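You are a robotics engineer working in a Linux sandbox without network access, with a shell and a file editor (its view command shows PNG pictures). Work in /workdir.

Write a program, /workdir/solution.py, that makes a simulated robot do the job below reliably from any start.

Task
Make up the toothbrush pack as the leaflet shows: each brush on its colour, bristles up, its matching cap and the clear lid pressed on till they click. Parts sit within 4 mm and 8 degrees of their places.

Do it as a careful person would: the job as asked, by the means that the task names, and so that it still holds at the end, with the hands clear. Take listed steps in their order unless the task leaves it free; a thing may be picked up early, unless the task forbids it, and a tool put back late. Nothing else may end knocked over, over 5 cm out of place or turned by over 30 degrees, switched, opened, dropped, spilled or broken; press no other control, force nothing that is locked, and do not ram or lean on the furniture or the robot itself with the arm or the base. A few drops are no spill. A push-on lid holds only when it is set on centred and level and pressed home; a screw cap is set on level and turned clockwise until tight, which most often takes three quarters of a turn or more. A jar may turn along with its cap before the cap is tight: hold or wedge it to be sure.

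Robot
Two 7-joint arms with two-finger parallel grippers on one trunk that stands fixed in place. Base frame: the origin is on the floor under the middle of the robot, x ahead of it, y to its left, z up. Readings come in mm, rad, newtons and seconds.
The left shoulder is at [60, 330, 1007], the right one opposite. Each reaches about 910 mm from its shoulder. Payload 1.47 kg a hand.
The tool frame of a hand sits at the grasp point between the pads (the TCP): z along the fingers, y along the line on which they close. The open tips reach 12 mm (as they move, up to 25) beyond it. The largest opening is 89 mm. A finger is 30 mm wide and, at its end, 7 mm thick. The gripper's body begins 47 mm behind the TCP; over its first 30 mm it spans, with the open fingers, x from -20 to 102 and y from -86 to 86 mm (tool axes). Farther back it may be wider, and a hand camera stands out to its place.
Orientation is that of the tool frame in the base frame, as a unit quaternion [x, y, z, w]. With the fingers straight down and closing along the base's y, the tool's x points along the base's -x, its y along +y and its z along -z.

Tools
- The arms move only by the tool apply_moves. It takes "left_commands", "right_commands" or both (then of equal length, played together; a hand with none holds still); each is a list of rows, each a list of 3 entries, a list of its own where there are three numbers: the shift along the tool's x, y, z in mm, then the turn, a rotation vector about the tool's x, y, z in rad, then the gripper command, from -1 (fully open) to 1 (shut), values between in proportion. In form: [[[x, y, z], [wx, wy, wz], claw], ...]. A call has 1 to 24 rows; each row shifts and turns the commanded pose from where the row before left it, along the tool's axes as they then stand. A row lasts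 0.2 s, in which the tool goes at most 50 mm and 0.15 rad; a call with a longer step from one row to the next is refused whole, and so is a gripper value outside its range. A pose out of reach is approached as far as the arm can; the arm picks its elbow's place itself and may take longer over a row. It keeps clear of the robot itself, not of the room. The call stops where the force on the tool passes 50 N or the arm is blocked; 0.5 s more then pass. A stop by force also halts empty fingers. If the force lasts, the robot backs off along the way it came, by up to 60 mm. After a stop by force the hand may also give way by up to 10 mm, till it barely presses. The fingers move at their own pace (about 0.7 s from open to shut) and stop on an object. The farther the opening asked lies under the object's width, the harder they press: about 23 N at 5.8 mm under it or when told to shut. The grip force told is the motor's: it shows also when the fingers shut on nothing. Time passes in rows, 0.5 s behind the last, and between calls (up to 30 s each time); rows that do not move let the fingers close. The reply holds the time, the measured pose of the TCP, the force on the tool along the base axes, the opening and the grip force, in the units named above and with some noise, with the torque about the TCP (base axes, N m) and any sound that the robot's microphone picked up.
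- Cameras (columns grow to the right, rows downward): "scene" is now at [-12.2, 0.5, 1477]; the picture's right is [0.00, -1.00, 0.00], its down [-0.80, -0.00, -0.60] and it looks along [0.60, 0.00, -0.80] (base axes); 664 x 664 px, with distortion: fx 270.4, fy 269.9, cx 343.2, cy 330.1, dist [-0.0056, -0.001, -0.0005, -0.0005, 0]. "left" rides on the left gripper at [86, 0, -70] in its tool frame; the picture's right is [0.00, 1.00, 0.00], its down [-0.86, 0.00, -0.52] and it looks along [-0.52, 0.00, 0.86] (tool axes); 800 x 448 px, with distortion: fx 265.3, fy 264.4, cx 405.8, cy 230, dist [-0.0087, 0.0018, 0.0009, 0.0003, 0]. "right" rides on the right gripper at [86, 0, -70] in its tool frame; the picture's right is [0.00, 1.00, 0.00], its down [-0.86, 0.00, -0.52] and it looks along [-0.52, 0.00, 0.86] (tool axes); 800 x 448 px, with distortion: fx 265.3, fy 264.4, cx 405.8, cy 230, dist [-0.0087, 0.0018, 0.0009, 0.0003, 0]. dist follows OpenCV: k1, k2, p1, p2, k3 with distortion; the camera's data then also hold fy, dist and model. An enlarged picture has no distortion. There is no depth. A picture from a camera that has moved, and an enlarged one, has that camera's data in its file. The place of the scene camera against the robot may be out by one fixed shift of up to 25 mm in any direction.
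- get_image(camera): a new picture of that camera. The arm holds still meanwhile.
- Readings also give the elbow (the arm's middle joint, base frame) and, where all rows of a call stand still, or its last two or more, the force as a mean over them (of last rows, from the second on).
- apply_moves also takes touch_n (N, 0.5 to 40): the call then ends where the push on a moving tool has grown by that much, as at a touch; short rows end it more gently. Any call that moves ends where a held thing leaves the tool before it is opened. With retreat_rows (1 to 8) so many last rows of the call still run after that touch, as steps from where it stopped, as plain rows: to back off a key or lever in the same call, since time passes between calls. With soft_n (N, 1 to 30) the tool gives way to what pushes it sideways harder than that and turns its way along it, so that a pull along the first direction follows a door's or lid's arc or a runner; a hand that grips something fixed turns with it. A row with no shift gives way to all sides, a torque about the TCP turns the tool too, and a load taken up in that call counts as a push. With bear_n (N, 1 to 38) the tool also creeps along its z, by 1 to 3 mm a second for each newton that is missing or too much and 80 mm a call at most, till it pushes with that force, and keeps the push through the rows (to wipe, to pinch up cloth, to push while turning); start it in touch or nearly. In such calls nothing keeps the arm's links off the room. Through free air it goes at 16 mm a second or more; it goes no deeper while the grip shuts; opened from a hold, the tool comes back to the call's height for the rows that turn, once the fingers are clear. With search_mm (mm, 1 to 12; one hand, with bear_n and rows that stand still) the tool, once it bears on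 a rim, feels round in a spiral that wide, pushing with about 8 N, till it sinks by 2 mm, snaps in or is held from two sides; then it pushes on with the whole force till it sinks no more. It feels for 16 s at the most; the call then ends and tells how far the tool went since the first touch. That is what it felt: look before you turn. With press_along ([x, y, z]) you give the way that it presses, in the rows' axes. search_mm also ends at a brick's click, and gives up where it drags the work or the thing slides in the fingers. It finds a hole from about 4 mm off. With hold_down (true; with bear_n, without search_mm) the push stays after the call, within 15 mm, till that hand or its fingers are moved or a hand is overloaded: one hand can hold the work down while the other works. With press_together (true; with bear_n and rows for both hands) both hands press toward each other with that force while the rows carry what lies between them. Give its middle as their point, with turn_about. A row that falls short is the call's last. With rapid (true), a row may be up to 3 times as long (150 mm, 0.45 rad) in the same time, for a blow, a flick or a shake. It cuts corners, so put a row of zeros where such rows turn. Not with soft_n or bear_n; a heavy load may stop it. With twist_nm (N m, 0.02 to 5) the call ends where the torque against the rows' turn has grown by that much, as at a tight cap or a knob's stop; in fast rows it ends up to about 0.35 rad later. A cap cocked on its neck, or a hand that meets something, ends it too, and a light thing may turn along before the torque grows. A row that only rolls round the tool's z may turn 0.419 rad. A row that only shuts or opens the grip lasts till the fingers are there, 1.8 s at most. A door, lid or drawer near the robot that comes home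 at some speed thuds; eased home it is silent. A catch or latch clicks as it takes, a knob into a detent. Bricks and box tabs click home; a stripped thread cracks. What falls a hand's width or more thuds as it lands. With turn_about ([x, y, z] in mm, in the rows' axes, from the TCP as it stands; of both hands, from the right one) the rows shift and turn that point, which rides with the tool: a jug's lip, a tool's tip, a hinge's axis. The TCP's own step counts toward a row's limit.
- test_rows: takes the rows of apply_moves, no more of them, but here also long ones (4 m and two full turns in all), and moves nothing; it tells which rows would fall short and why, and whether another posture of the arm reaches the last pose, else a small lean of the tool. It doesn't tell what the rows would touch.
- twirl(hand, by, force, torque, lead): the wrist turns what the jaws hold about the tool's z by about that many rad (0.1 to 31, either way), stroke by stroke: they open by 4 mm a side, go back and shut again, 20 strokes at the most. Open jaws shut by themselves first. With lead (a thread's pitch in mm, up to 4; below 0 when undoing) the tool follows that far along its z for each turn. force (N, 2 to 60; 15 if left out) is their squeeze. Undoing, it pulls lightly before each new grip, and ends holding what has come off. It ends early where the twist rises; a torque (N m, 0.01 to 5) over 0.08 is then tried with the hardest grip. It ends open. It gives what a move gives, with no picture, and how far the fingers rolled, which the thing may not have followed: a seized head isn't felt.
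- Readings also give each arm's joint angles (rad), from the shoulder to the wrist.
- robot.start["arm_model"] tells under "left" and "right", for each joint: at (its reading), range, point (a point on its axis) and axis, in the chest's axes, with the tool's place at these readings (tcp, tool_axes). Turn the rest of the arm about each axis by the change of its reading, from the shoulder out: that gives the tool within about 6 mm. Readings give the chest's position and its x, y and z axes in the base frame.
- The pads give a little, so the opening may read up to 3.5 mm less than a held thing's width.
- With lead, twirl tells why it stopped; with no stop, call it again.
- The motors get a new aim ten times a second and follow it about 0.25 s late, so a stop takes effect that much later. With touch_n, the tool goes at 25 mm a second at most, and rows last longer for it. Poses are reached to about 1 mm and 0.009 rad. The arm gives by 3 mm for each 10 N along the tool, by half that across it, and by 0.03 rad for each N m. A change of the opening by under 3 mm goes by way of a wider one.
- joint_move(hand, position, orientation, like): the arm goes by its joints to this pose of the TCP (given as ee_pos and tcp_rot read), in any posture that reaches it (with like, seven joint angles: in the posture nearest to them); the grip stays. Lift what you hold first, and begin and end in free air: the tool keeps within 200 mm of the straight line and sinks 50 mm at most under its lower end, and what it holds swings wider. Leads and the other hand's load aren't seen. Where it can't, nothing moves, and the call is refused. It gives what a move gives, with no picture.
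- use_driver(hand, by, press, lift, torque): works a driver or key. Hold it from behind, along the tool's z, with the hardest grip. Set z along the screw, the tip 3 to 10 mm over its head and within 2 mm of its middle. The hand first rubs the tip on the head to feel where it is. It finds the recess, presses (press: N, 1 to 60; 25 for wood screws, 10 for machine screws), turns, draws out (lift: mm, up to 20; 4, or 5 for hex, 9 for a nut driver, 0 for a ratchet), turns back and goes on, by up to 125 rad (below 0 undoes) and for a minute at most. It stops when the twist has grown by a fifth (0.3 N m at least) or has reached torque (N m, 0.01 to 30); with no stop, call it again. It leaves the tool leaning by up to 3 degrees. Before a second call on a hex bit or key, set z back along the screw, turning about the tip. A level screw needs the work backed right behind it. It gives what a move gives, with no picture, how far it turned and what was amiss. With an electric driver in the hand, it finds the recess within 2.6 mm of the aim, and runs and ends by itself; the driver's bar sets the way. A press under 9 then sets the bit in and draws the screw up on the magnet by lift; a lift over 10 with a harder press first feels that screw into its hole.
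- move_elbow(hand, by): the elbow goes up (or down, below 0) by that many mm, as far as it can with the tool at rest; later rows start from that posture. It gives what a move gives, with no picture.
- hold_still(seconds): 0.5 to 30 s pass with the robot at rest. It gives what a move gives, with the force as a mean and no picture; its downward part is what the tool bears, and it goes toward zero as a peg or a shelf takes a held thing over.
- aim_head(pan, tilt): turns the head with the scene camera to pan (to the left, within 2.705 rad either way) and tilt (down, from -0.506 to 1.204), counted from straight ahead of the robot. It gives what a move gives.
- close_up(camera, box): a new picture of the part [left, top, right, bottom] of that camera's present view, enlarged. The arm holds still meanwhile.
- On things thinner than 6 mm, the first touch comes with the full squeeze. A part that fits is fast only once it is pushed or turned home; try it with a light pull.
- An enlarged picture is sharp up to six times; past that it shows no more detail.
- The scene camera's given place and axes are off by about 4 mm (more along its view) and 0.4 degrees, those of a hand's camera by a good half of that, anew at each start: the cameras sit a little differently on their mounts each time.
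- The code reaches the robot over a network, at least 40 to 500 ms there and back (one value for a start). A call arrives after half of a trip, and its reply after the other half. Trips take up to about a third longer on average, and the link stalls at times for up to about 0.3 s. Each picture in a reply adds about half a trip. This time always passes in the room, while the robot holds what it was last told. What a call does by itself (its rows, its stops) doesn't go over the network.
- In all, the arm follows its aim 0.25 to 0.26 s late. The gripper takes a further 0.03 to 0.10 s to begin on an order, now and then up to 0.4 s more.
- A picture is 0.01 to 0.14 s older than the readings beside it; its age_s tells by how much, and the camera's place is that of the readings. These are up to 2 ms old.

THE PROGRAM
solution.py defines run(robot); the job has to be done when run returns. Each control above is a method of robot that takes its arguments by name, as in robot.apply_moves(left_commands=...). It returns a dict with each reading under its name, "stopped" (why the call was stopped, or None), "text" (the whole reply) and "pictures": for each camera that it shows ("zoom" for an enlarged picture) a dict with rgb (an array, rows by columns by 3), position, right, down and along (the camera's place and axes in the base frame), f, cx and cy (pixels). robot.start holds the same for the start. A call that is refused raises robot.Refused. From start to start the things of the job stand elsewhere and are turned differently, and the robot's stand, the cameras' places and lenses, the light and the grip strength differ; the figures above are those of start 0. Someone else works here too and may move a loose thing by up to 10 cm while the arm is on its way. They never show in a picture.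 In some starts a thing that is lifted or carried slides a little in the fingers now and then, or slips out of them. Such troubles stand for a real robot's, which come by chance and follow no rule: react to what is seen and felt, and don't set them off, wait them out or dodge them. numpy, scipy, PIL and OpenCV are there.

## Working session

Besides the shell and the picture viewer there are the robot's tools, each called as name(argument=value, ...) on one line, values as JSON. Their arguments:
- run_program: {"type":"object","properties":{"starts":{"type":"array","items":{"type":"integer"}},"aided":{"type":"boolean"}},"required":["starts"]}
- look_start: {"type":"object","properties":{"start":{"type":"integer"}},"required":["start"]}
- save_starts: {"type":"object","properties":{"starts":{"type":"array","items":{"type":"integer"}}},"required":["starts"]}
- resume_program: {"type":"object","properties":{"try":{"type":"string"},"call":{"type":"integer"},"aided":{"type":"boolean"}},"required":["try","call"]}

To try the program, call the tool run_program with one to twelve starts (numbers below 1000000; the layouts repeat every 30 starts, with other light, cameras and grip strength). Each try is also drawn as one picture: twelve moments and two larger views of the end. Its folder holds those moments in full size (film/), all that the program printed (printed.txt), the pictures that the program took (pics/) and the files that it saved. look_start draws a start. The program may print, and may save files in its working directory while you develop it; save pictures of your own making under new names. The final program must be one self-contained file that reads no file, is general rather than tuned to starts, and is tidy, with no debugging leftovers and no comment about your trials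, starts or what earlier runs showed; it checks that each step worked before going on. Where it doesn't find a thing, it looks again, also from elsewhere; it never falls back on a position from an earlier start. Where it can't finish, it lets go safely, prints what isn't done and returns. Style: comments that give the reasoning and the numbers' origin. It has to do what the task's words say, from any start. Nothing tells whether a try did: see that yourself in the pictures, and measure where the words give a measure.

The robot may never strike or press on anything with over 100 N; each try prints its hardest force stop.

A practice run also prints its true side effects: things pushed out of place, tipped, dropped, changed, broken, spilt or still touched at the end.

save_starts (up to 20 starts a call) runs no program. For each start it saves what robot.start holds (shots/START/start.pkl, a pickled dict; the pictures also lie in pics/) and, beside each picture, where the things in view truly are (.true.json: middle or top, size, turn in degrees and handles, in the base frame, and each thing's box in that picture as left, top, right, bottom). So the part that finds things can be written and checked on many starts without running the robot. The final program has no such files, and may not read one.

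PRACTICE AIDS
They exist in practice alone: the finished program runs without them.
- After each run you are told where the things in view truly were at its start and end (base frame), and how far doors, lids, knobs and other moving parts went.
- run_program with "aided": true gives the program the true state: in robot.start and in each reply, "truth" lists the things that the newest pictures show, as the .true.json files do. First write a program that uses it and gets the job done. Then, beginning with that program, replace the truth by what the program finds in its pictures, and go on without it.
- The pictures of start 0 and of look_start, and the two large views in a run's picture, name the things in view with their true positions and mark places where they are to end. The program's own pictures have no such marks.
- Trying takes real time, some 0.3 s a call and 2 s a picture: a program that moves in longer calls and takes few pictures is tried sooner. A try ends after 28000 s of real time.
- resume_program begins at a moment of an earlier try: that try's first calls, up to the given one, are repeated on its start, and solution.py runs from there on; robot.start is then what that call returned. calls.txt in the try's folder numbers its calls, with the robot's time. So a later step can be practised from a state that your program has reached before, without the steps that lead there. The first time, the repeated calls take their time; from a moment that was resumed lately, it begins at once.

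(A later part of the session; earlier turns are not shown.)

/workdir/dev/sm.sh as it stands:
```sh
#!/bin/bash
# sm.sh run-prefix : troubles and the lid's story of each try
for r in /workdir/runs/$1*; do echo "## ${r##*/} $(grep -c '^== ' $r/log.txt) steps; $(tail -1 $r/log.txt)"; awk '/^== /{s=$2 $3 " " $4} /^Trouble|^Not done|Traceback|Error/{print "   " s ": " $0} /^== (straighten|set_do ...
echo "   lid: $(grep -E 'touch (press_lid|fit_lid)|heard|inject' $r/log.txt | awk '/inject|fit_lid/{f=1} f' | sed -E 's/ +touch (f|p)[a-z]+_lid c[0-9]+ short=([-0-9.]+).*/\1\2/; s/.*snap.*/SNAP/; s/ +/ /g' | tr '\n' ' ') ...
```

run_program(starts=[21,25,28,30,31,32,33,34,35,36,37,38], aided=true)

```text
start 21: the program ran to its end; ended at 380 s after 155 calls; force stops 0; side effects: none; picture: runs/032_start21/film.png
truly, at the start (base frame, mm): toothbrush pack base middle [601.0, -40.0, 750.0], turned 78.0 degrees; blue toothbrush middle [683.0, 250.0, 763.0], turned -174.0 degrees; pink toothbrush middle [583.0, 240.0, 763.0], turned -174.0 degrees; green toothbrush middle [733.0, 255.0, 763.0], turned -174.0 degrees; orange toothbrush middle [633.0, 245.0, 763.0], turned -174.0 degrees; blue brush cap middle [658.0, -217.0, 754.0], turned 180.0 degrees; pink brush cap middle [758.0, -217.0, 754.0], turned 180.0 degrees; green brush cap middle [608.0, -217.0, 754.0], turned 180.0 degrees; orange brush cap middle [708.0, -217.0, 754.0], turned 180.0 degrees; pack lid middle [683.0, -334.0, 769.0], turned 0.0 degrees; toothbrush tray middle [658.0, 246.0, 747.0], turned -84.0 degrees
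truly, at the end (base frame, mm): toothbrush pack base middle [629.0, -27.0, 750.0], turned -90.0 degrees; blue toothbrush middle [683.0, 250.0, 763.0], turned -174.0 degrees; pink toothbrush middle [583.0, 240.0, 763.0], turned -174.0 degrees; green toothbrush middle [733.0, 255.0, 763.0], turned -174.0 degrees; orange toothbrush middle [633.0, 245.0, 763.0], turned -174.0 degrees; blue brush cap middle [658.0, -217.0, 754.0], turned 180.0 degrees; pink brush cap middle [758.0, -217.0, 754.0], turned 180.0 degrees; green brush cap middle [608.0, -217.0, 754.0], turned 180.0 degrees; orange brush cap middle [708.0, -217.0, 754.0], turned 180.0 degrees; pack lid middle [683.0, -334.0, 769.0], turned 0.0 degrees; toothbrush tray middle [658.0, 246.0, 747.0], turned -84.0 degrees; cap tray middle [683.0, -297.0, 747.0], turned -90.0 degrees
Trouble: the pictures of the base don't agree with each other
Trouble: the pictures of the base don't agree with each other
Trouble: the pictures of the base don't agree with each other
Trouble: the pictures of the base don't agree with each other
Trouble: the pictures of the base don't agree with each other
Trouble: the pictures of the base don't agree with each other
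Trouble: the pictures of the base don't agree with each other
Not done: the blue brush, the pink brush, the green brush, the orange brush, the blue cap, the pink cap, the green cap, the orange cap, the lid
calls 155 pictures 44 clock 379.9 real 328

start 25: the program ran to its end; ended at 893 s after 337 calls; force stops 0; side effects: none; picture: runs/032_start25/film.png
truly, at the start (base frame, mm): toothbrush pack base middle [653.0, -68.0, 750.0], turned 7.0 degrees; blue toothbrush middle [715.0, 196.0, 763.0], turned 179.0 degrees; pink toothbrush middle [615.0, 199.0, 763.0], turned 179.0 degrees; green toothbrush middle [765.0, 195.0, 763.0], turned 179.0 degrees; orange toothbrush middle [665.0, 198.0, 763.0], turned 179.0 degrees; blue brush cap middle [658.0, -317.0, 754.0], turned 180.0 degrees; pink brush cap middle [758.0, -317.0, 754.0], turned 180.0 degrees; green brush cap middle [608.0, -317.0, 754.0], turned 180.0 degrees; orange brush cap middle [708.0, -317.0, 754.0], turned 180.0 degrees; pack lid middle [683.0, -434.0, 769.0], turned 0.0 degrees; toothbrush tray middle [690.0, 195.0, 747.0], turned -91.0 degrees; cap tray middle [683.0, -397.0, 747.0], turned -90.0 degrees
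truly, at the end (base frame, mm): toothbrush pack base middle [606.0, -101.0, 750.0], turned -90.0 degrees; blue toothbrush middle [559.0, -101.0, 762.0], turned -180.0 degrees; pink toothbrush middle [591.0, -102.0, 762.0], turned -180.0 degrees; green toothbrush middle [621.0, -102.0, 762.0], turned -180.0 degrees; orange toothbrush middle [652.0, -101.0, 762.0], turned -180.0 degrees; blue brush cap middle [560.0, -179.0, 756.0], turned -180.0 degrees; pink brush cap middle [591.0, -179.0, 756.0], turned -180.0 degrees; green brush cap middle [621.0, -179.0, 756.0], turned -180.0 degrees; orange brush cap middle [652.0, -179.0, 756.0], turned -180.0 degrees; pack lid middle [606.0, -101.0, 769.0], turned 90.0 degrees; cap tray middle [683.0, -397.0, 747.0], turned -90.0 degrees; toothbrush tray middle [690.0, 195.0, 747.0], turned -91.0 degrees
Trouble: the lid did not click
The pack is made up.
calls 337 pictures 54 clock 892.5 real 890

start 28: the program ran to its end; ended at 828 s after 359 calls; force stops 0; side effects: none; picture: runs/032_start28/film.png
truly, at the start (base frame, mm): toothbrush pack base middle [646.0, -88.0, 750.0], turned -162.0 degrees; blue toothbrush middle [718.0, 200.0, 763.0], turned 169.0 degrees; pink toothbrush middle [620.0, 219.0, 763.0], turned 169.0 degrees; green toothbrush middle [767.0, 191.0, 763.0], turned 169.0 degrees; orange toothbrush middle [669.0, 209.0, 763.0], turned 169.0 degrees; blue brush cap middle [659.0, -349.0, 754.0], turned -165.0 degrees; pink brush cap middle [755.0, -322.0, 754.0], turned -165.0 degrees; green brush cap middle [611.0, -362.0, 754.0], turned -165.0 degrees; orange brush cap middle [707.0, -336.0, 754.0], turned -165.0 degrees; pack lid middle [714.0, -455.0, 769.0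], turned 15.0 degrees; toothbrush tray middle [693.0, 203.0, 747.0], turned -101.0 degrees
truly, at the end (base frame, mm): toothbrush pack base middle [596.0, -112.0, 750.0], turned -90.0 degrees; blue toothbrush middle [549.0, -112.0, 762.0], turned -180.0 degrees; pink toothbrush middle [581.0, -111.0, 762.0], turned -180.0 degrees; green toothbrush middle [611.0, -112.0, 762.0], turned -180.0 degrees; orange toothbrush middle [642.0, -112.0, 762.0], turned -180.0 degrees; blue brush cap middle [550.0, -190.0, 756.0], turned -180.0 degrees; pink brush cap middle [581.0, -189.0, 756.0], turned -180.0 degrees; green brush cap middle [612.0, -190.0, 756.0], turned -180.0 degrees; orange brush cap middle [642.0, -189.0, 756.0], turned -180.0 degrees; pack lid middle [596.0, -112.0, 769.0], turned 90.0 degrees; cap tray middle [704.0, -419.0, 747.0], turned -75.0 degrees; toothbrush tray middle [693.0, 203.0, 747.0], turned -101.0 degrees
Trouble: the fingers shut to 0.0 mm at the blue cap
The pack is made up.
calls 359 pictures 69 clock 827.5 real 870

start 30: the program ran to its end; ended at 759 s after 289 calls; force stops 0; side effects: none; picture: runs/032_start30/film.png
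truly, at the start (base frame, mm): toothbrush pack base middle [698.0, 48.0, 750.0], turned -177.0 degrees; blue toothbrush middle [706.0, 277.0, 763.0], turned -177.0 degrees; pink toothbrush middle [606.0, 271.0, 763.0], turned -177.0 degrees; green toothbrush middle [755.0, 280.0, 763.0], turned -177.0 degrees; orange toothbrush middle [656.0, 274.0, 763.0], turned -177.0 degrees; blue brush cap middle [658.0, -217.0, 754.0], turned 180.0 degrees; pink brush cap middle [758.0, -217.0, 754.0], turned 180.0 degrees; green brush cap middle [608.0, -217.0, 754.0], turned 180.0 degrees; orange brush cap middle [708.0, -217.0, 754.0], turned 180.0 degrees; pack lid middle [683.0, -334.0, 769.0], turned 0.0 degrees; cap tray middle [683.0, -297.0, 747.0], turned -90.0 degrees
truly, at the end (base frame, mm): toothbrush pack base middle [640.0, -17.0, 750.0], turned -90.0 degrees; blue toothbrush middle [594.0, -17.0, 762.0], turned -180.0 degrees; pink toothbrush middle [625.0, -17.0, 762.0], turned -180.0 degrees; green toothbrush middle [656.0, -16.0, 762.0], turned -180.0 degrees; orange toothbrush middle [687.0, -16.0, 762.0], turned -180.0 degrees; blue brush cap middle [594.0, -95.0, 756.0], turned -180.0 degrees; pink brush cap middle [625.0, -94.0, 756.0], turned -180.0 degrees; green brush cap middle [656.0, -93.0, 756.0], turned -180.0 degrees; orange brush cap middle [687.0, -94.0, 756.0], turned -180.0 degrees; pack lid middle [640.0, -17.0, 769.0], turned 90.0 degrees; cap tray middle [683.0, -297.0, 747.0], turned -90.0 degrees; toothbrush tray middle [681.0, 274.0, 747.0], turned -87.0 degrees
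The pack is made up.
calls 289 pictures 52 clock 758.8 real 753

start 31: the program ran to its end; ended at 820 s after 324 calls; force stops 0; side effects: none; picture: runs/032_start31/film.png
truly, at the start (base frame, mm): toothbrush pack base middle [604.0, -9.0, 750.0], turned 177.0 degrees; blue toothbrush middle [712.0, 348.0, 763.0], turned 180.0 degrees; pink toothbrush middle [612.0, 348.0, 763.0], turned 180.0 degrees; green toothbrush middle [762.0, 347.0, 763.0], turned 180.0 degrees; orange toothbrush middle [662.0, 348.0, 763.0], turned 180.0 degrees; blue brush cap middle [658.0, -167.0, 754.0], turned -180.0 degrees; pink brush cap middle [758.0, -167.0, 754.0], turned 180.0 degrees; green brush cap middle [608.0, -167.0, 754.0], turned 180.0 degrees; orange brush cap middle [708.0, -167.0, 754.0], turned 180.0 degrees; pack lid middle [683.0, -284.0, 769.0], turned 0.0 degrees
truly, at the end (base frame, mm): toothbrush pack base middle [650.0, 43.0, 750.0], turned -90.0 degrees; blue toothbrush middle [603.0, 42.0, 762.0], turned -179.0 degrees; pink toothbrush middle [634.0, 43.0, 762.0], turned -180.0 degrees; green toothbrush middle [665.0, 43.0, 762.0], turned -180.0 degrees; orange toothbrush middle [696.0, 45.0, 762.0], turned -180.0 degrees; blue brush cap middle [604.0, -35.0, 756.0], turned -180.0 degrees; pink brush cap middle [634.0, -34.0, 756.0], turned -180.0 degrees; green brush cap middle [666.0, -35.0, 756.0], turned -180.0 degrees; orange brush cap middle [697.0, -33.0, 756.0], turned -180.0 degrees; pack lid middle [650.0, 43.0, 769.0], turned 91.0 degrees; toothbrush tray middle [687.0, 346.0, 747.0], turned -90.0 degrees; cap tray middle [683.0, -247.0, 747.0], turned -90.0 degrees
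Trouble: the fingers shut to 0.0 mm at the orange cap
The pack is made up.
calls 324 pictures 57 clock 819.9 real 830

start 32: the program ran to its end; ended at 712 s after 304 calls; force stops 0; side effects: none; picture: runs/032_start32/film.png
truly, at the start (base frame, mm): toothbrush pack base middle [646.0, -26.0, 750.0], turned -87.0 degrees; blue toothbrush middle [750.0, 290.0, 763.0], turned 178.0 degrees; pink toothbrush middle [650.0, 294.0, 763.0], turned 178.0 degrees; green toothbrush middle [800.0, 287.0, 763.0], turned 178.0 degrees; orange toothbrush middle [700.0, 292.0, 763.0], turned 178.0 degrees; blue brush cap middle [708.0, -217.0, 754.0], turned 180.0 degrees; pink brush cap middle [808.0, -217.0, 754.0], turned 180.0 degrees; green brush cap middle [658.0, -217.0, 754.0], turned 180.0 degrees; orange brush cap middle [758.0, -217.0, 754.0], turned 180.0 degrees; pack lid middle [733.0, -334.0, 769.0], turned 0.0 degrees
truly, at the end (base frame, mm): toothbrush pack base middle [649.0, -4.0, 750.0], turned -89.0 degrees; blue toothbrush middle [602.0, -5.0, 762.0], turned -179.0 degrees; pink toothbrush middle [633.0, -6.0, 762.0], turned -179.0 degrees; green toothbrush middle [664.0, -5.0, 762.0], turned -179.0 degrees; orange toothbrush middle [695.0, -3.0, 762.0], turned -179.0 degrees; blue brush cap middle [604.0, -83.0, 756.0], turned -179.0 degrees; pink brush cap middle [635.0, -83.0, 756.0], turned -179.0 degrees; green brush cap middle [666.0, -82.0, 756.0], turned -179.0 degrees; orange brush cap middle [697.0, -80.0, 756.0], turned -179.0 degrees; pack lid middle [649.0, -4.0, 769.0], turned 91.0 degrees; toothbrush tray middle [725.0, 289.0, 747.0], turned -93.0 degrees; cap tray middle [733.0, -297.0, 747.0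], turned -90.0 degrees
The pack is made up.
calls 304 pictures 58 clock 711.9 real 816

start 33: the program ran to its end; ended at 645 s after 282 calls; force stops 0; side effects: none; picture: runs/032_start33/film.png
truly, at the start (base frame, mm): toothbrush pack base middle [664.0, 38.0, 750.0], turned 78.0 degrees; blue toothbrush middle [715.0, 349.0, 763.0], turned -172.0 degrees; pink toothbrush middle [616.0, 336.0, 763.0], turned -172.0 degrees; green toothbrush middle [765.0, 356.0, 763.0], turned -172.0 degrees; orange toothbrush middle [665.0, 342.0, 763.0], turned -172.0 degrees; blue brush cap middle [658.0, -167.0, 754.0], turned 180.0 degrees; pink brush cap middle [758.0, -167.0, 754.0], turned 180.0 degrees; green brush cap middle [608.0, -167.0, 754.0], turned 180.0 degrees; orange brush cap middle [708.0, -167.0, 754.0], turned 180.0 degrees; pack lid middle [683.0, -284.0, 769.0], turned 0.0 degrees; cap tray middle [683.0, -247.0, 747.0], turned -90.0 degrees
truly, at the end (base frame, mm): toothbrush pack base middle [644.0, 37.0, 750.0], turned -90.0 degrees; blue toothbrush middle [597.0, 37.0, 762.0], turned 180.0 degrees; pink toothbrush middle [629.0, 37.0, 762.0], turned 180.0 degrees; green toothbrush middle [659.0, 37.0, 762.0], turned 180.0 degrees; orange toothbrush middle [690.0, 37.0, 762.0], turned 180.0 degrees; blue brush cap middle [597.0, -41.0, 756.0], turned 180.0 degrees; pink brush cap middle [628.0, -41.0, 756.0], turned 180.0 degrees; green brush cap middle [659.0, -40.0, 756.0], turned 180.0 degrees; orange brush cap middle [690.0, -41.0, 756.0], turned 180.0 degrees; pack lid middle [644.0, 37.0, 769.0], turned 90.0 degrees; toothbrush tray middle [690.0, 344.0, 747.0], turned -82.0 degrees; cap tray middle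 [683.0, -247.0, 747.0], turned -90.0 degrees
The pack is made up.
calls 282 pictures 52 clock 644.9 real 768

start 34: the program ran to its end; ended at 727 s after 296 calls; force stops 0; side effects: none; picture: runs/032_start34/film.png
truly, at the start (base frame, mm): toothbrush pack base middle [664.0, -76.0, 750.0], turned 77.0 degrees; blue toothbrush middle [748.0, 229.0, 763.0], turned 175.0 degrees; pink toothbrush middle [648.0, 237.0, 763.0], turned 175.0 degrees; green toothbrush middle [798.0, 225.0, 763.0], turned 175.0 degrees; orange toothbrush middle [698.0, 233.0, 763.0], turned 175.0 degrees; blue brush cap middle [708.0, -267.0, 754.0], turned 180.0 degrees; pink brush cap middle [808.0, -267.0, 754.0], turned 180.0 degrees; green brush cap middle [658.0, -267.0, 754.0], turned 180.0 degrees; orange brush cap middle [758.0, -267.0, 754.0], turned 180.0 degrees; pack lid middle [733.0, -384.0, 769.0], turned 0.0 degrees
truly, at the end (base frame, mm): toothbrush pack base middle [626.0, -56.0, 750.0], turned -91.0 degrees; blue toothbrush middle [579.0, -56.0, 762.0], turned 179.0 degrees; pink toothbrush middle [610.0, -56.0, 762.0], turned 179.0 degrees; green toothbrush middle [641.0, -55.0, 762.0], turned 179.0 degrees; orange toothbrush middle [672.0, -55.0, 762.0], turned 180.0 degrees; blue brush cap middle [579.0, -133.0, 756.0], turned 179.0 degrees; pink brush cap middle [609.0, -134.0, 756.0], turned -180.0 degrees; green brush cap middle [640.0, -133.0, 756.0], turned 179.0 degrees; orange brush cap middle [672.0, -133.0, 756.0], turned 180.0 degrees; pack lid middle [626.0, -56.0, 769.0], turned 89.0 degrees; cap tray middle [733.0, -347.0, 747.0], turned -90.0 degrees; toothbrush tray middle [723.0, 229.0, 747.0], turned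 -95.0 degrees
The pack is made up.
calls 296 pictures 52 clock 727.1 real 815

start 35: the program ran to its end; ended at 188 s after 66 calls; force stops 0; side effects: none; picture: runs/032_start35/film.png
truly, at the start (base frame, mm): toothbrush pack base middle [698.0, -107.0, 750.0], turned 171.0 degrees; blue toothbrush middle [749.0, 168.0, 763.0], turned 174.0 degrees; pink toothbrush middle [650.0, 178.0, 763.0], turned 174.0 degrees; green toothbrush middle [799.0, 163.0, 763.0], turned 174.0 degrees; orange toothbrush middle [700.0, 173.0, 763.0], turned 174.0 degrees; blue brush cap middle [709.0, -340.0, 754.0], turned 170.0 degrees; pink brush cap middle [807.0, -358.0, 754.0], turned 170.0 degrees; green brush cap middle [659.0, -331.0, 754.0], turned 170.0 degrees; orange brush cap middle [758.0, -349.0, 754.0], turned 170.0 degrees; pack lid middle [713.0, -460.0, 769.0], turned -10.0 degrees; toothbrush tray middle [724.0, 169.0, 747.0], turned -96.0 degrees
truly, at the end (base frame, mm): toothbrush pack base middle [702.0, -105.0, 750.0], turned 171.0 degrees; blue toothbrush middle [749.0, 168.0, 763.0], turned 174.0 degrees; pink toothbrush middle [650.0, 178.0, 763.0], turned 174.0 degrees; green toothbrush middle [799.0, 163.0, 763.0], turned 174.0 degrees; orange toothbrush middle [700.0, 173.0, 763.0], turned 174.0 degrees; blue brush cap middle [709.0, -340.0, 754.0], turned 170.0 degrees; pink brush cap middle [807.0, -358.0, 754.0], turned 170.0 degrees; green brush cap middle [659.0, -331.0, 754.0], turned 170.0 degrees; orange brush cap middle [758.0, -349.0, 754.0], turned 170.0 degrees; pack lid middle [713.0, -460.0, 769.0], turned -10.0 degrees; cap tray middle [719.0, -423.0, 747.0], turned -100.0 degrees; toothbrush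 tray middle [724.0, 169.0, 747.0], turned -96.0 degrees
Trouble: a finger landed on something at the base's rim
Trouble: a finger landed on something at the base's rim
Trouble: a finger landed on something at the base's rim
Trouble: a finger landed on something at the base's rim
Trouble: a finger landed on something at the base's rim
Trouble: a finger landed on something at the base's rim
Trouble: a finger landed on something at the base's rim
Not done: the blue brush, the pink brush, the green brush, the orange brush, the blue cap, the pink cap, the green cap, the orange cap, the lid
calls 66 pictures 9 clock 188.2 real 144

start 36: the program ran to its end; ended at 731 s after 278 calls; force stops 0; side effects: none; picture: runs/032_start36/film.png
truly, at the start (base frame, mm): toothbrush pack base middle [666.0, -71.0, 750.0], turned -145.0 degrees; blue toothbrush middle [725.0, 227.0, 763.0], turned 173.0 degrees; pink toothbrush middle [626.0, 239.0, 763.0], turned 173.0 degrees; green toothbrush middle [775.0, 222.0, 763.0], turned 173.0 degrees; orange toothbrush middle [675.0, 233.0, 763.0], turned 173.0 degrees; blue brush cap middle [658.0, -267.0, 754.0], turned 180.0 degrees; pink brush cap middle [758.0, -267.0, 754.0], turned 180.0 degrees; green brush cap middle [608.0, -267.0, 754.0], turned 180.0 degrees; orange brush cap middle [708.0, -267.0, 754.0], turned 180.0 degrees; pack lid middle [683.0, -384.0, 769.0], turned 0.0 degrees; toothbrush tray middle [700.0, 229.0, 747.0], turned -97.0 degrees
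truly, at the end (base frame, mm): toothbrush pack base middle [598.0, -107.0, 750.0], turned -89.0 degrees; blue toothbrush middle [551.0, -105.0, 761.0], turned -179.0 degrees; pink toothbrush middle [582.0, -106.0, 761.0], turned -179.0 degrees; green toothbrush middle [613.0, -106.0, 761.0], turned -179.0 degrees; orange toothbrush middle [644.0, -105.0, 761.0], turned -179.0 degrees; blue brush cap middle [597.0, -224.0, 748.0], turned 0.0 degrees; pink brush cap middle [758.0, -271.0, 754.0], turned -179.0 degrees; green brush cap middle [608.0, -274.0, 754.0], turned -179.0 degrees; orange brush cap middle [708.0, -272.0, 754.0], turned -179.0 degrees; pack lid middle [685.0, -389.0, 769.0], turned 1.0 degrees; cap tray middle [684.0, -352.0, 747.0], turned -89.0 degrees; toothbrush tray middle [700.0, 229.0, 747.0], turned -97.0 degrees
Trouble: the fingers shut to 0.0 mm at the blue cap
Trouble: the fingers shut to 0.0 mm at the blue cap
Trouble: the fingers shut to 0.0 mm at the blue cap
Trouble: the fingers shut to 0.0 mm at the blue cap
Trouble: the fingers shut to 0.2 mm at the blue cap
Trouble: the fingers shut to 0.0 mm at the blue cap
Trouble: the fingers shut to 0.0 mm at the blue cap
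Not done: the blue cap, the pink cap, the green cap, the orange cap, the lid
calls 278 pictures 55 clock 731.3 real 863

start 37: the program ran to its end; ended at 648 s after 277 calls; force stops 0; side effects: none; picture: runs/032_start37/film.png
truly, at the start (base frame, mm): toothbrush pack base middle [625.0, -77.0, 750.0], turned -99.0 degrees; blue toothbrush middle [685.0, 203.0, 763.0], turned 166.0 degrees; pink toothbrush middle [588.0, 227.0, 763.0], turned 166.0 degrees; green toothbrush middle [734.0, 191.0, 763.0], turned 166.0 degrees; orange toothbrush middle [637.0, 215.0, 763.0], turned 166.0 degrees; blue brush cap middle [658.0, -267.0, 754.0], turned 180.0 degrees; pink brush cap middle [758.0, -267.0, 754.0], turned 180.0 degrees; green brush cap middle [608.0, -267.0, 754.0], turned 180.0 degrees; orange brush cap middle [708.0, -267.0, 754.0], turned 180.0 degrees; pack lid middle [683.0, -384.0, 769.0], turned 0.0 degrees; toothbrush tray middle [660.0, 208.0, 747.0], turned -104.0 degrees; cap tray middle [683.0, -347.0, 747.0], turned -90.0 degrees
truly, at the end (base frame, mm): toothbrush pack base middle [615.0, -74.0, 750.0], turned -90.0 degrees; blue toothbrush middle [569.0, -74.0, 762.0], turned 180.0 degrees; pink toothbrush middle [599.0, -74.0, 762.0], turned 180.0 degrees; green toothbrush middle [630.0, -75.0, 762.0], turned 180.0 degrees; orange toothbrush middle [661.0, -73.0, 762.0], turned 180.0 degrees; blue brush cap middle [568.0, -151.0, 756.0], turned 180.0 degrees; pink brush cap middle [599.0, -151.0, 756.0], turned 180.0 degrees; green brush cap middle [630.0, -152.0, 756.0], turned 180.0 degrees; orange brush cap middle [661.0, -151.0, 756.0], turned 180.0 degrees; pack lid middle [615.0, -74.0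, 769.0], turned 90.0 degrees; cap tray middle [683.0, -347.0, 747.0], turned -90.0 degrees; toothbrush tray middle [660.0, 208.0, 747.0], turned -104.0 degrees
The pack is made up.
calls 277 pictures 52 clock 648.0 real 770

start 38: the program ran to its end; ended at 700 s after 303 calls; force stops 0; side effects: none; picture: runs/032_start38/film.png
truly, at the start (base frame, mm): toothbrush pack base middle [763.0, 83.0, 750.0], turned 86.0 degrees; blue toothbrush middle [714.0, 355.0, 763.0], turned -178.0 degrees; pink toothbrush middle [614.0, 351.0, 763.0], turned -178.0 degrees; green toothbrush middle [764.0, 356.0, 763.0], turned -178.0 degrees; orange toothbrush middle [664.0, 353.0, 763.0], turned -178.0 degrees; blue brush cap middle [658.0, -167.0, 754.0], turned 180.0 degrees; pink brush cap middle [758.0, -167.0, 754.0], turned 180.0 degrees; green brush cap middle [608.0, -167.0, 754.0], turned 180.0 degrees; orange brush cap middle [708.0, -167.0, 754.0], turned 180.0 degrees; pack lid middle [683.0, -284.0, 769.0], turned 0.0 degrees
truly, at the end (base frame, mm): toothbrush pack base middle [645.0, 46.0, 750.0], turned -90.0 degrees; blue toothbrush middle [599.0, 47.0, 762.0], turned 180.0 degrees; pink toothbrush middle [630.0, 47.0, 762.0], turned 179.0 degrees; green toothbrush middle [660.0, 46.0, 762.0], turned 180.0 degrees; orange toothbrush middle [692.0, 47.0, 762.0], turned 180.0 degrees; blue brush cap middle [598.0, -31.0, 756.0], turned 180.0 degrees; pink brush cap middle [628.0, -31.0, 756.0], turned 179.0 degrees; green brush cap middle [660.0, -32.0, 756.0], turned 180.0 degrees; orange brush cap middle [691.0, -31.0, 756.0], turned 180.0 degrees; pack lid middle [645.0, 46.0, 769.0], turned 89.0 degrees; toothbrush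 tray middle [689.0, 352.0, 747.0], turned -88.0 degrees; cap tray middle [683.0, -247.0, 747.0], turned -90.0 degrees
The pack is made up.
calls 303 pictures 52 clock 699.8 real 750
```

```bash
cd /workdir; dev/sm.sh 032
```

```text
## 032_start21 11 steps; calls 155 pictures 44 clock 379.9 real 328
   calibrate_camera[] c30: Trouble: the pictures of the base don't agree with each other
   calibrate_camera[] c68: Trouble: the pictures of the base don't agree with each other
   calibrate_camera[] c82: Trouble: the pictures of the base don't agree with each other
   calibrate_camera[] c97: Trouble: the pictures of the base don't agree with each other
   calibrate_camera[] c112: Trouble: the pictures of the base don't agree with each other
   calibrate_camera[] c127: Trouble: the pictures of the base don't agree with each other
   calibrate_camera[] c142: Trouble: the pictures of the base don't agree with each other
   calibrate_camera[] c142: Not done: the blue brush, the pink brush, the green brush, the orange brush, the blue cap, the pink cap, the green cap, the orange c
   lid: 
## 032_start25 17 steps; calls 337 pictures 54 clock 892.5 real 890
   press_lid[] c276: Trouble: the lid did not click
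   lid:  inject [0.2 0.4 0. 0. 0. 0.2] f0.6 f13.1 f-0.1 f13.8 p-0.8 p4.0 p0.6 p0.9 p5.0 p0.3 p-0.7 p4.1 p0.3 p-1.2 p2.3 p1.2 p0.2 p1.9 f-0.7 f10.7 p1.2 p0.1 SNAP p14.3 
## 032_start28 18 steps; calls 359 pictures 69 clock 827.5 real 870
   fit_cap['blue'] c122  grip [-0.  15.   0.5] (np.float64(36.5), False)
   == set_down [] c132 t=289.6
   fit_cap['blue'] c140: Trouble: the fingers shut to 0.0 mm at the blue cap
   lid:  inject [-0.9 1.2 0. 0. 0. 0.4] f0.6 f8.4 p-0.0 p4.7 p0.7 p0.8 p4.7 p-0.3 p-0.1 p2.5 p0.8 p-0.2 p-0.1 SNAP p14.8 
## 032_start30 15 steps; calls 289 pictures 52 clock 758.8 real 753
   lid:  inject [ 1.2 1.4 0. 0. 0. -0.1] f0.8 f6.9 p0.2 p1.3 p-0.6 p-0.2 p1.3 p-0.1 p1.1 p-0.4 SNAP p14.7 
## 032_start31 16 steps; calls 324 pictures 57 clock 819.9 real 830
   fit_cap['orange'] c216: Trouble: the fingers shut to 0.0 mm at the orange cap
   lid:  inject [-1.3 0.3 0. 0. 0. -0.2] f0.1 f7.8 p0.2 p4.2 p0.9 p-0.3 p4.2 p0.8 p-0.9 p5.0 p-1.0 p0.0 p-0.3 SNAP p14.4 
## 032_start32 16 steps; calls 304 pictures 58 clock 711.9 real 816
   lid:  inject [ 0.1 -1.4 0. 0. 0. -0.4] f-0.8 f7.8 p-0.0 p1.3 p0.8 p-0.3 p-0.3 SNAP p14.8 
## 032_start33 15 steps; calls 282 pictures 52 clock 644.9 real 768
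   lid:  inject [-1.2 -1.5 0. 0. 0. -0.4] f-0.1 f8.0 p-0.1 p-0.1 SNAP p14.8 
## 032_start34 15 steps; calls 296 pictures 52 clock 727.1 real 815
   lid:  inject [-0.2 0.3 0. 0. 0. 0.4] f-0.1 f9.5 p-0.0 p2.5 p-0.1 p-0.0 p-0.4 SNAP p14.8 
## 032_start35 8 steps; calls 66 pictures 9 clock 188.2 real 144
   slide_base[] c10: Trouble: a finger landed on something at the base's rim
   slide_base[] c19: Trouble: a finger landed on something at the base's rim
   slide_base[] c28: Trouble: a finger landed on something at the base's rim
   slide_base[] c36: Trouble: a finger landed on something at the base's rim
   slide_base[] c44: Trouble: a finger landed on something at the base's rim
   slide_base[] c52: Trouble: a finger landed on something at the base's rim
   slide_base[] c60: Trouble: a finger landed on something at the base's rim
   slide_base[] c60: Not done: the blue brush, the pink brush, the green brush, the orange brush, the blue cap, the pink cap, the green cap, the orange cap, the
   lid: 
## 032_start36 18 steps; calls 278 pictures 55 clock 731.3 real 863
   fit_cap['blue'] c122  grip [22.  -0.   0.5] (np.float64(16.5), False)
   == set_down [] c132 t=295.8
   fit_cap['blue'] c139  grip [22.  -0.   0.5] (np.float64(16.5), False)
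   fit_cap['blue'] c139: Trouble: the fingers shut to 0.0 mm at the blue cap
   fit_cap['blue'] c150: Trouble: the fingers shut to 0.0 mm at the blue cap
   fit_cap['blue'] c176: Trouble: the fingers shut to 0.0 mm at the blue cap
   fit_cap['blue'] c197: Trouble: the fingers shut to 0.0 mm at the blue cap
   fit_cap['blue'] c218: Trouble: the fingers shut to 0.2 mm at the blue cap
   fit_cap['blue'] c239: Trouble: the fingers shut to 0.0 mm at the blue cap
   fit_cap['blue'] c260: Trouble: the fingers shut to 0.0 mm at the blue cap
   fit_cap['blue'] c260: Not done: the blue cap, the pink cap, the green cap, the orange cap, the lid
   lid: 
## 032_start37 15 steps; calls 277 pictures 52 clock 648.0 real 770
   lid:  inject [ 1.3 -0.5 0. 0. 0. 0.4] f-0.7 f10.9 p-0.7 p0.6 SNAP p14.7 
## 032_start38 15 steps; calls 303 pictures 52 clock 699.8 real 750
   lid:  inject [-1.3 0.3 0. 0. 0. -0.2] f-0.3 f6.9 p0.5 p2.4 p0.4 p0.1 p2.2 p0.1 p-0.5 p2.3 p0.2 p-0.7 p-0.2 SNAP p14.9 
```

```bash
cd /workdir; wc -l dev/*.py; cat dev/build.sh; cat dev/hooks.py; ls runs | tail -30
```

```text
    77 dev/a_geo.py
    72 dev/b_view.py
   356 dev/c_model.py
    29 dev/col.py
   222 dev/d_hand.py
    17 dev/dbg.py
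    66 dev/e1.py
    82 dev/e2.py
    11 dev/e3.py
     5 dev/ed.py
   515 dev/f_job.py
   117 dev/hooks.py
    63 dev/kin.py
    27 dev/ld.py
    51 dev/lib0.py
    46 dev/m1.py
     9 dev/m10.py
    18 dev/m11.py
    27 dev/m12.py
    10 dev/m13.py
     8 dev/m14.py
     8 dev/m15.py
    20 dev/m16.py
    12 dev/m17.py
    10 dev/m18.py
    57 dev/m2.py
    57 dev/m2b.py
     9 dev/m3.py
    16 dev/m4.py
    12 dev/m5.py
    17 dev/m6.py
    18 dev/m7.py
    26 dev/m8.py
    15 dev/m9.py
    11 dev/mont.py
    12 dev/moved.py
    12 dev/peek.py
  1279 dev/t.py
    10 dev/t1.py
    40 dev/tools.py
    11 dev/tr.py
    13 dev/v.py
  3493 total
#!/bin/bash
# build.sh [final | folder call]
cd /workdir; cat dev/a_geo.py dev/b_view.py dev/c_model.py dev/d_hand.py dev/f_job.py > solution.py
if [ "$1" != final ]; then cat dev/hooks.py >> solution.py; if [ -n "$2" ]; then echo "RESUME = ('$1', $2)"; else echo "RESUME = None"; fi >> solution.py; fi
python3 -m pyflakes solution.py 2>/dev/null | head; python3 -c "import solution" && wc -l solution.py


# ======== development hooks
import pickle, time, sys
np.set_printoptions(precision=1, suppress=True, linewidth=200)
_LOG = open('log.txt', 'w'); _print = print
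def print(*a):
    _print(*a, file=_LOG, flush=True)
    if not str(a[0]).startswith((' ', '==')): _print(*a)
def _true(name):
    key = {'base': 'pack base', 'lid': 'pack lid'}.get(name) or name.replace(' cap', ' brush cap') if not name.endswith('brush') else name.replace('brush', 'toothbrush')
    return [(t['centre'], t['yaw'], t['tilt']) for t in _S.get('last') or [] if key in t['name']][:1] or ''
_S = dict(n=0, calls=0, job=None, truth={})
def six(p): return p.six() * [1, 1, 1, 57.3, 57.3, 57.3]
def _caller(k=2):
    f = sys._getframe(k); names = []
    while f and len(names) < 1:
        if f.f_code.co_name not in ('view_from', 'stereo', 'w', '<listcomp>', 'travel', 'move', 'touch', 'send', 'track_base'): names.append(f.f_code.co_name)
        f = f.f_back
    return names[0]
_look = Hand.look
def look(self, points=None):
    v = _look(self, points); _S['n'] += 1; v.n = _S['n']
    name = f"{_S['n']:03d}_{self.side[0]}_{_caller()}"
    pickle.dump(dict(jpg=cv2.imencode('.jpg', v.rgb[..., ::-1], [1, 97, cv2.IMWRITE_JPEG_SAMPLING_FACTOR, cv2.IMWRITE_JPEG_SAMPLING_FACTOR_444])[1], told=(v.told.p, v.told.R), cam=(v.camera.p, v.camera.R), f=v.f, c=v.centre, blocks=v.blocks, tool=(self.pose.p, self.pose.R), truth=_S.get('last'), fits=[]), open(name + '.pkl', 'wb'))
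    v.file = name + '.pkl'
    return v
Hand.look = look
_fit = fit
def fit(shape, guess, views, spreads, reach=4.0):
    p, s = _fit(shape, guess, views, spreads, reach); c = _caller()
    if c != 'calibrate':
        d = pickle.load(open(views[-1].file, 'rb')); d['fits'].append((shape.name, guess.p, guess.R, p.p, p.R, list(spreads), reach)); pickle.dump(d, open(views[-1].file, 'wb'))
        if s > 0.15 or c != 'inspect':
            mk = [round(float(find_mark(views[-1], p, m, 2)[1]), 2) for m in shape.marks]
            print(f'  fit {c} {shape.name} v{views[-1].n} s={s:.2f} d={six(guess.inv() @ p)} at {p.p} {np.degrees(p.yaw):.1f}', mk or '', _true(shape.name))
    return p, s
_cal = calibrate
def calibrate(*a):
    m, b, e = _cal(*a); print('  cal', m * [1, 1, 1, 57.3, 57.3, 57.3], b.p, round(np.degrees(b.yaw), 2), np.array(e)); return m, b, e
_spot = spot
def spot(shape, views, table):
    r = _spot(shape, views, table)
    if _caller() != 'cap_grip': print('  spot', shape.name, [f'v{v.n}' for v in views], [(p.p[:2].round().tolist(), round(np.degrees(p.yaw)), round(float(s), 2)) for p, s in r[:2]])
    return r
_touch = Hand.touch
def touch(self, goal, force=2.0, step=2.5):
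    s = _touch(self, goal, force, step); print(f'  touch {_caller()} c{_S["calls"]} short={s:.1f} err={six(goal.inv() @ self.pose)} gap={self.gap} F={_S["F"][self.side]}'); return s
Hand.touch = touch
_move = Hand.move
def move(self, *goals, step=45.0):
    _move(self, *goals, step=step); e = six(goals[-1].inv() @ self.pose)
    if step <= 5 or np.linalg.norm(e[:3]) > 4.5: print(f'  move {_caller()} c{_S["calls"]} err={e}', _S['q'][self.side] if np.linalg.norm(e[:3]) > 7 else '')
Hand.move = move
def _wrap(name):
    f = getattr(Job, name)
    def w(self, *a):
        print(f'== {name} {[x for x in a if isinstance(x, str)]} c{_S["calls"]} t={_S.get("clock")}')
        return f(self, *a)
    setattr(Job, name, w)
for _n in ('first_look', 'slide_base', 'feel_floor', 'calibrate_camera', 'lay_brush', 'straighten', 'fit_cap', 'fit_lid', 'press_lid', 'set_down'): _wrap(_n)
_cg = Job.cap_grip
def cap_grip(self, hand, cap, pose):
    g = _cg(self, hand, cap, pose); print('  grip', pose.inv()(g[0](TIP * Z)), g[1:]); return g
Job.cap_grip = cap_grip
_pick = Job.pick
def pick(self, hand, shape, *a):
    held = _pick(self, hand, shape, *a)
    if shape is HANDLE and INJECT and not _S.get('injected'):
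        r = np.random.default_rng(int(abs(hand.pose.p[0]) * 10)); e = np.r_[r.uniform(-1.5, 1.5, 2), 0, 0, 0, r.uniform(-0.008, 0.008)]
        print('  inject', e * [1, 1, 1, 57, 57, 57]); _S['injected'] = True
        return held.nudged(e)
    return held
Job.pick = pick
INJECT = True
_adv = Job.advance
def advance(self):
    st = {k: v for k, v in self.__dict__.items() if k not in ('left', 'right', 'hands', 'pack_view')}
    enc = lambda v: ('P', v.p, v.R) if isinstance(v, Pose) else {k: enc(x) for k, x in v.items()} if type(v) is dict else v
    pickle.dump(dict(job=enc(st), hands=[dict(mount=h.mount, parked=h.parked, opening=h.opening, skew=h.skew) for h in self.hands]), open(f'state{_S["calls"]:04d}.st', 'wb'))
    return _adv(self)
Job.advance = advance
class _Robot:
    def __init__(s, r): s.r, s.start, s.Refused = r, r.start, r.Refused
    def __getattr__(s, name):
        def call(**k):
            _S['calls'] += 1
            rep = getattr(s.r, name)(**k)
            if 'clock' in rep: _S['clock'] = rep['clock']; _S['q'] = {h: rep[h + '_joint angles'] for h in ('left', 'right')}; _S['F'] = {h: rep[h + '_ft_force'] for h in ('left', 'right')}
            if rep.get('truth'): _S['last'] = rep['truth']
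            ex = [l for l in rep['text'].split('\n') if l.startswith('heard') or 'reach' in l or 'short' in l]
            why = rep.get('stopped')
            if why and 'as much as was asked' in why: why = ''; ex = [l for l in ex if 'as much as' not in l]
            if ex or why: print(f'  ! c{_S["calls"]} {name} {why} {ex}'[:330])
            return rep
        return call
_run = run
def run(robot):
    if RESUME:
        import glob
        folder, call = RESUME
        st = pickle.load(open(f'/workdir/runs/{folder}/state{call:04d}.st', 'rb'))
        s0 = pickle.load(open(f'/workdir/shots/{int(folder.split("start")[1]) % 30}/start.pkl', 'rb'))
        robot.start.update(robot.hold_still(seconds=0.5))
        for k in ('pictures', 'arm_model'): robot.start[k] = s0[k]
        dec = lambda v: Pose(v[1], v[2]) if isinstance(v, tuple) and v[:1] == ('P',) else {k: dec(x) for k, x in v.items()} if type(v) is dict else v
        init = Job.__init__; _S['calls'] = call + 1
        def again(self, r):
            init(self, r); self.__dict__.update(dec(st['job']))
            for h, d in zip(self.hands, st['hands']):
                h.__dict__.update(d)
                if not h.parked: h.park(self.clear)
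            for h in self.hands: self.survey(h, *LOOKOUTS[0]); h.park(self.clear)
        Job.__init__ = again
    t0 = time.time()
    try: _run(_Robot(robot))
    finally: print('calls', _S['calls'], 'pictures', _S['n'], 'clock', _S.get('clock'), 'real', round(time.time() - t0))
027_start16
027_start17
027_start18
027_start19
027_start20
028_start16
029_start15
029_start21
029_start22
029_start23
029_start24
029_start25
029_start26
029_start27
029_start28
029_start29
030_start21
031_start23
032_start21
032_start25
032_start28
032_start30
032_start31
032_start32
032_start33
032_start34
032_start35
032_start36
032_start37
032_start38
```

```bash
cd /workdir; cat dev/a_geo.py dev/b_view.py
```

```text
from collections import Counter
from itertools import product, takewhile

import cv2
import numpy as np
from scipy.ndimage import map_coordinates, uniform_filter1d
from scipy.spatial.transform import Rotation

# ---------------------------------------------------------------- geometry (mm, rad)

X, Y, Z = np.eye(3)


def turn(vector):
    return Rotation.from_rotvec(vector).as_matrix()


def turn_vector(matrix):
    return Rotation.from_matrix(matrix).as_rotvec()


def wrap(angle):
    return (angle + np.pi) % (2 * np.pi) - np.pi


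def unit(vectors):
    return vectors / np.maximum(np.linalg.norm(vectors, axis=-1, keepdims=True), 1e-9)


class Pose:
    """A rigid frame. `a @ b` chains two frames, `a(points)` carries points out of frame a."""

    def __init__(self, p=(0, 0, 0), R=None):
        self.p = np.array(p, float)
        self.R = np.eye(3) if R is None else np.array(R, float)

    @staticmethod
    def flat(p, yaw):
        return Pose(p, turn(yaw * Z))

    def __matmul__(self, other):
        return Pose(self(other.p), self.R @ other.R)

    def __call__(self, points):
        return np.asarray(points, float) @ self.R.T + self.p

    def inv(self):
        return Pose(-self.p @ self.R, self.R.T)

    def shifted(self, shift):
        """Moved along the outer frame's axes."""
        return Pose(self.p + shift, self.R)

    def nudged(self, six):
        """Shifted along and turned about its own axes."""
        return self @ Pose(six[:3], turn(six[3:]))

    def six(self):
        return np.r_[self.p, turn_vector(self.R)]

    def distance(self, other):
        """(mm, rad) between two frames."""
        six = (self.inv() @ other).six()
        return np.linalg.norm(six[:3]), np.linalg.norm(six[3:])

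    @property
    def yaw(self):
        return np.arctan2(self.R[1, 0], self.R[0, 0])


def grid(xs, ys, zs):
    return np.stack(np.meshgrid(xs, ys, zs, indexing="ij"), -1).reshape(-1, 3).astype(float)


def corners(half_sizes):
    return grid(*[(-h, h) for h in half_sizes])


# ---------------------------------------------------------------- pictures

TABLE = 740.0   # a table's usual height: aims the first looks, until a touch has measured it

# Middle hue and its half range in degrees, and the least saturation. Wood has a hue near
# orange but stays under a saturation of 0.62; the trays are bluish but stay under 0.35.
COLOURS = {"orange": (21, 14, 0.68), "green": (132, 32, 0.40),
           "pink": (338, 26, 0.27), "blue": (222, 16, 0.50)}


class View:
    """A picture with its camera. `mount` corrects how the camera sits on the hand; `blocks` are
    the corners of convex bodies, the gripper's parts, that hide what lies behind them."""

    def __init__(self, picture, mount=None, blocks=()):
        self.rgb = np.ascontiguousarray(picture["rgb"])
        axes = np.array([picture["right"], picture["down"], picture["along"]], float).T
        self.told = Pose(picture["position"], Rotation.from_matrix(axes).as_matrix())
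        self.camera = self.told if mount is None else self.told.nudged(mount)
        self.f = np.array([picture["f"], picture.get("fy") or picture["f"]], float)
        self.centre = np.array([picture["cx"], picture["cy"]], float)
        self.size = np.array(self.rgb.shape[1::-1])
        self.smooth = cv2.GaussianBlur(self.rgb.astype(np.float32), (0, 0), 0.7)
        self.hue, self.sat, self.val = cv2.split(cv2.cvtColor(self.smooth, cv2.COLOR_RGB2HSV))
        self.white = np.log(self.smooth.min(-1) + 8)      # clear plastic raises this over any colour
        self.blocks = blocks
        self.masks = {}

    def project(self, points, camera=None):
        """Pixels of base-frame points. Lens distortion is left out: enlarged pictures have
        none, and in whole ones, used for coarse finding alone, it is under 3 px."""
        local = (camera or self.camera).inv()(points)
        return local[..., :2] / np.maximum(local[..., 2:], 1.0) * self.f + self.centre

    def shows(self, pixels, margin=1):
        return ((pixels >= margin) & (pixels <= self.size - 1 - margin)).all(-1)

    def mask(self, name):
        """1 where the picture has that colour, else 0; for "white", how white it is."""
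        if name not in self.masks:
            hue, sat, val = self.hue, self.sat, self.val
            if name in COLOURS:
                middle, spread, least = COLOURS[name]
                mask = (abs((hue - middle + 180) % 360 - 180) < spread) & (sat > least) & (sat * val > 14)
            elif name == "vivid":
                mask = sum(self.mask(colour) for colour in COLOURS) > 0
            elif name == "pale":        # the base's cream, a brush's white ribs and bristles
                mask = (sat < 0.45) & (val > 0.38 * np.percentile(val[::4, ::4], 98)) & (self.mask("vivid") == 0)
            elif name == "clear":       # the lid's handle: whiter than round it, and under 36 mm wide
                width = int(36 * self.f[0] / (self.camera.p[2] - TABLE - 50)) | 1
                around = cv2.morphologyEx(self.white, cv2.MORPH_OPEN, cv2.getStructuringElement(cv2.MORPH_RECT, (width, width)))
                mask = (self.white > around + 0.04) & (sat < 0.35)
            elif name == "grey":        # whatever is seen through the lid
                mask = sat < 0.36
            elif name == "white":
                mask = self.white
            else:                       # "finger"
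                mask = np.zeros(val.shape, np.uint8)
                for block in self.blocks:
                    cv2.fillConvexPoly(mask, cv2.convexHull(self.project(block).clip(-9999, 9999).astype(np.int32)), 1)
            self.masks[name] = mask.astype(np.float32)
        return self.masks[name]

    @staticmethod
    def sample(image, pixels):
        return map_coordinates(image, [pixels[..., 1], pixels[..., 0]], order=1, mode="nearest")

    def at(self, image, points):
        """An image's values at base-frame points, and which of these are in sight."""
        pixels = self.project(points)
        return self.sample(image, pixels), self.shows(pixels) & (self.sample(self.mask("finger"), pixels) < 0.5)
```

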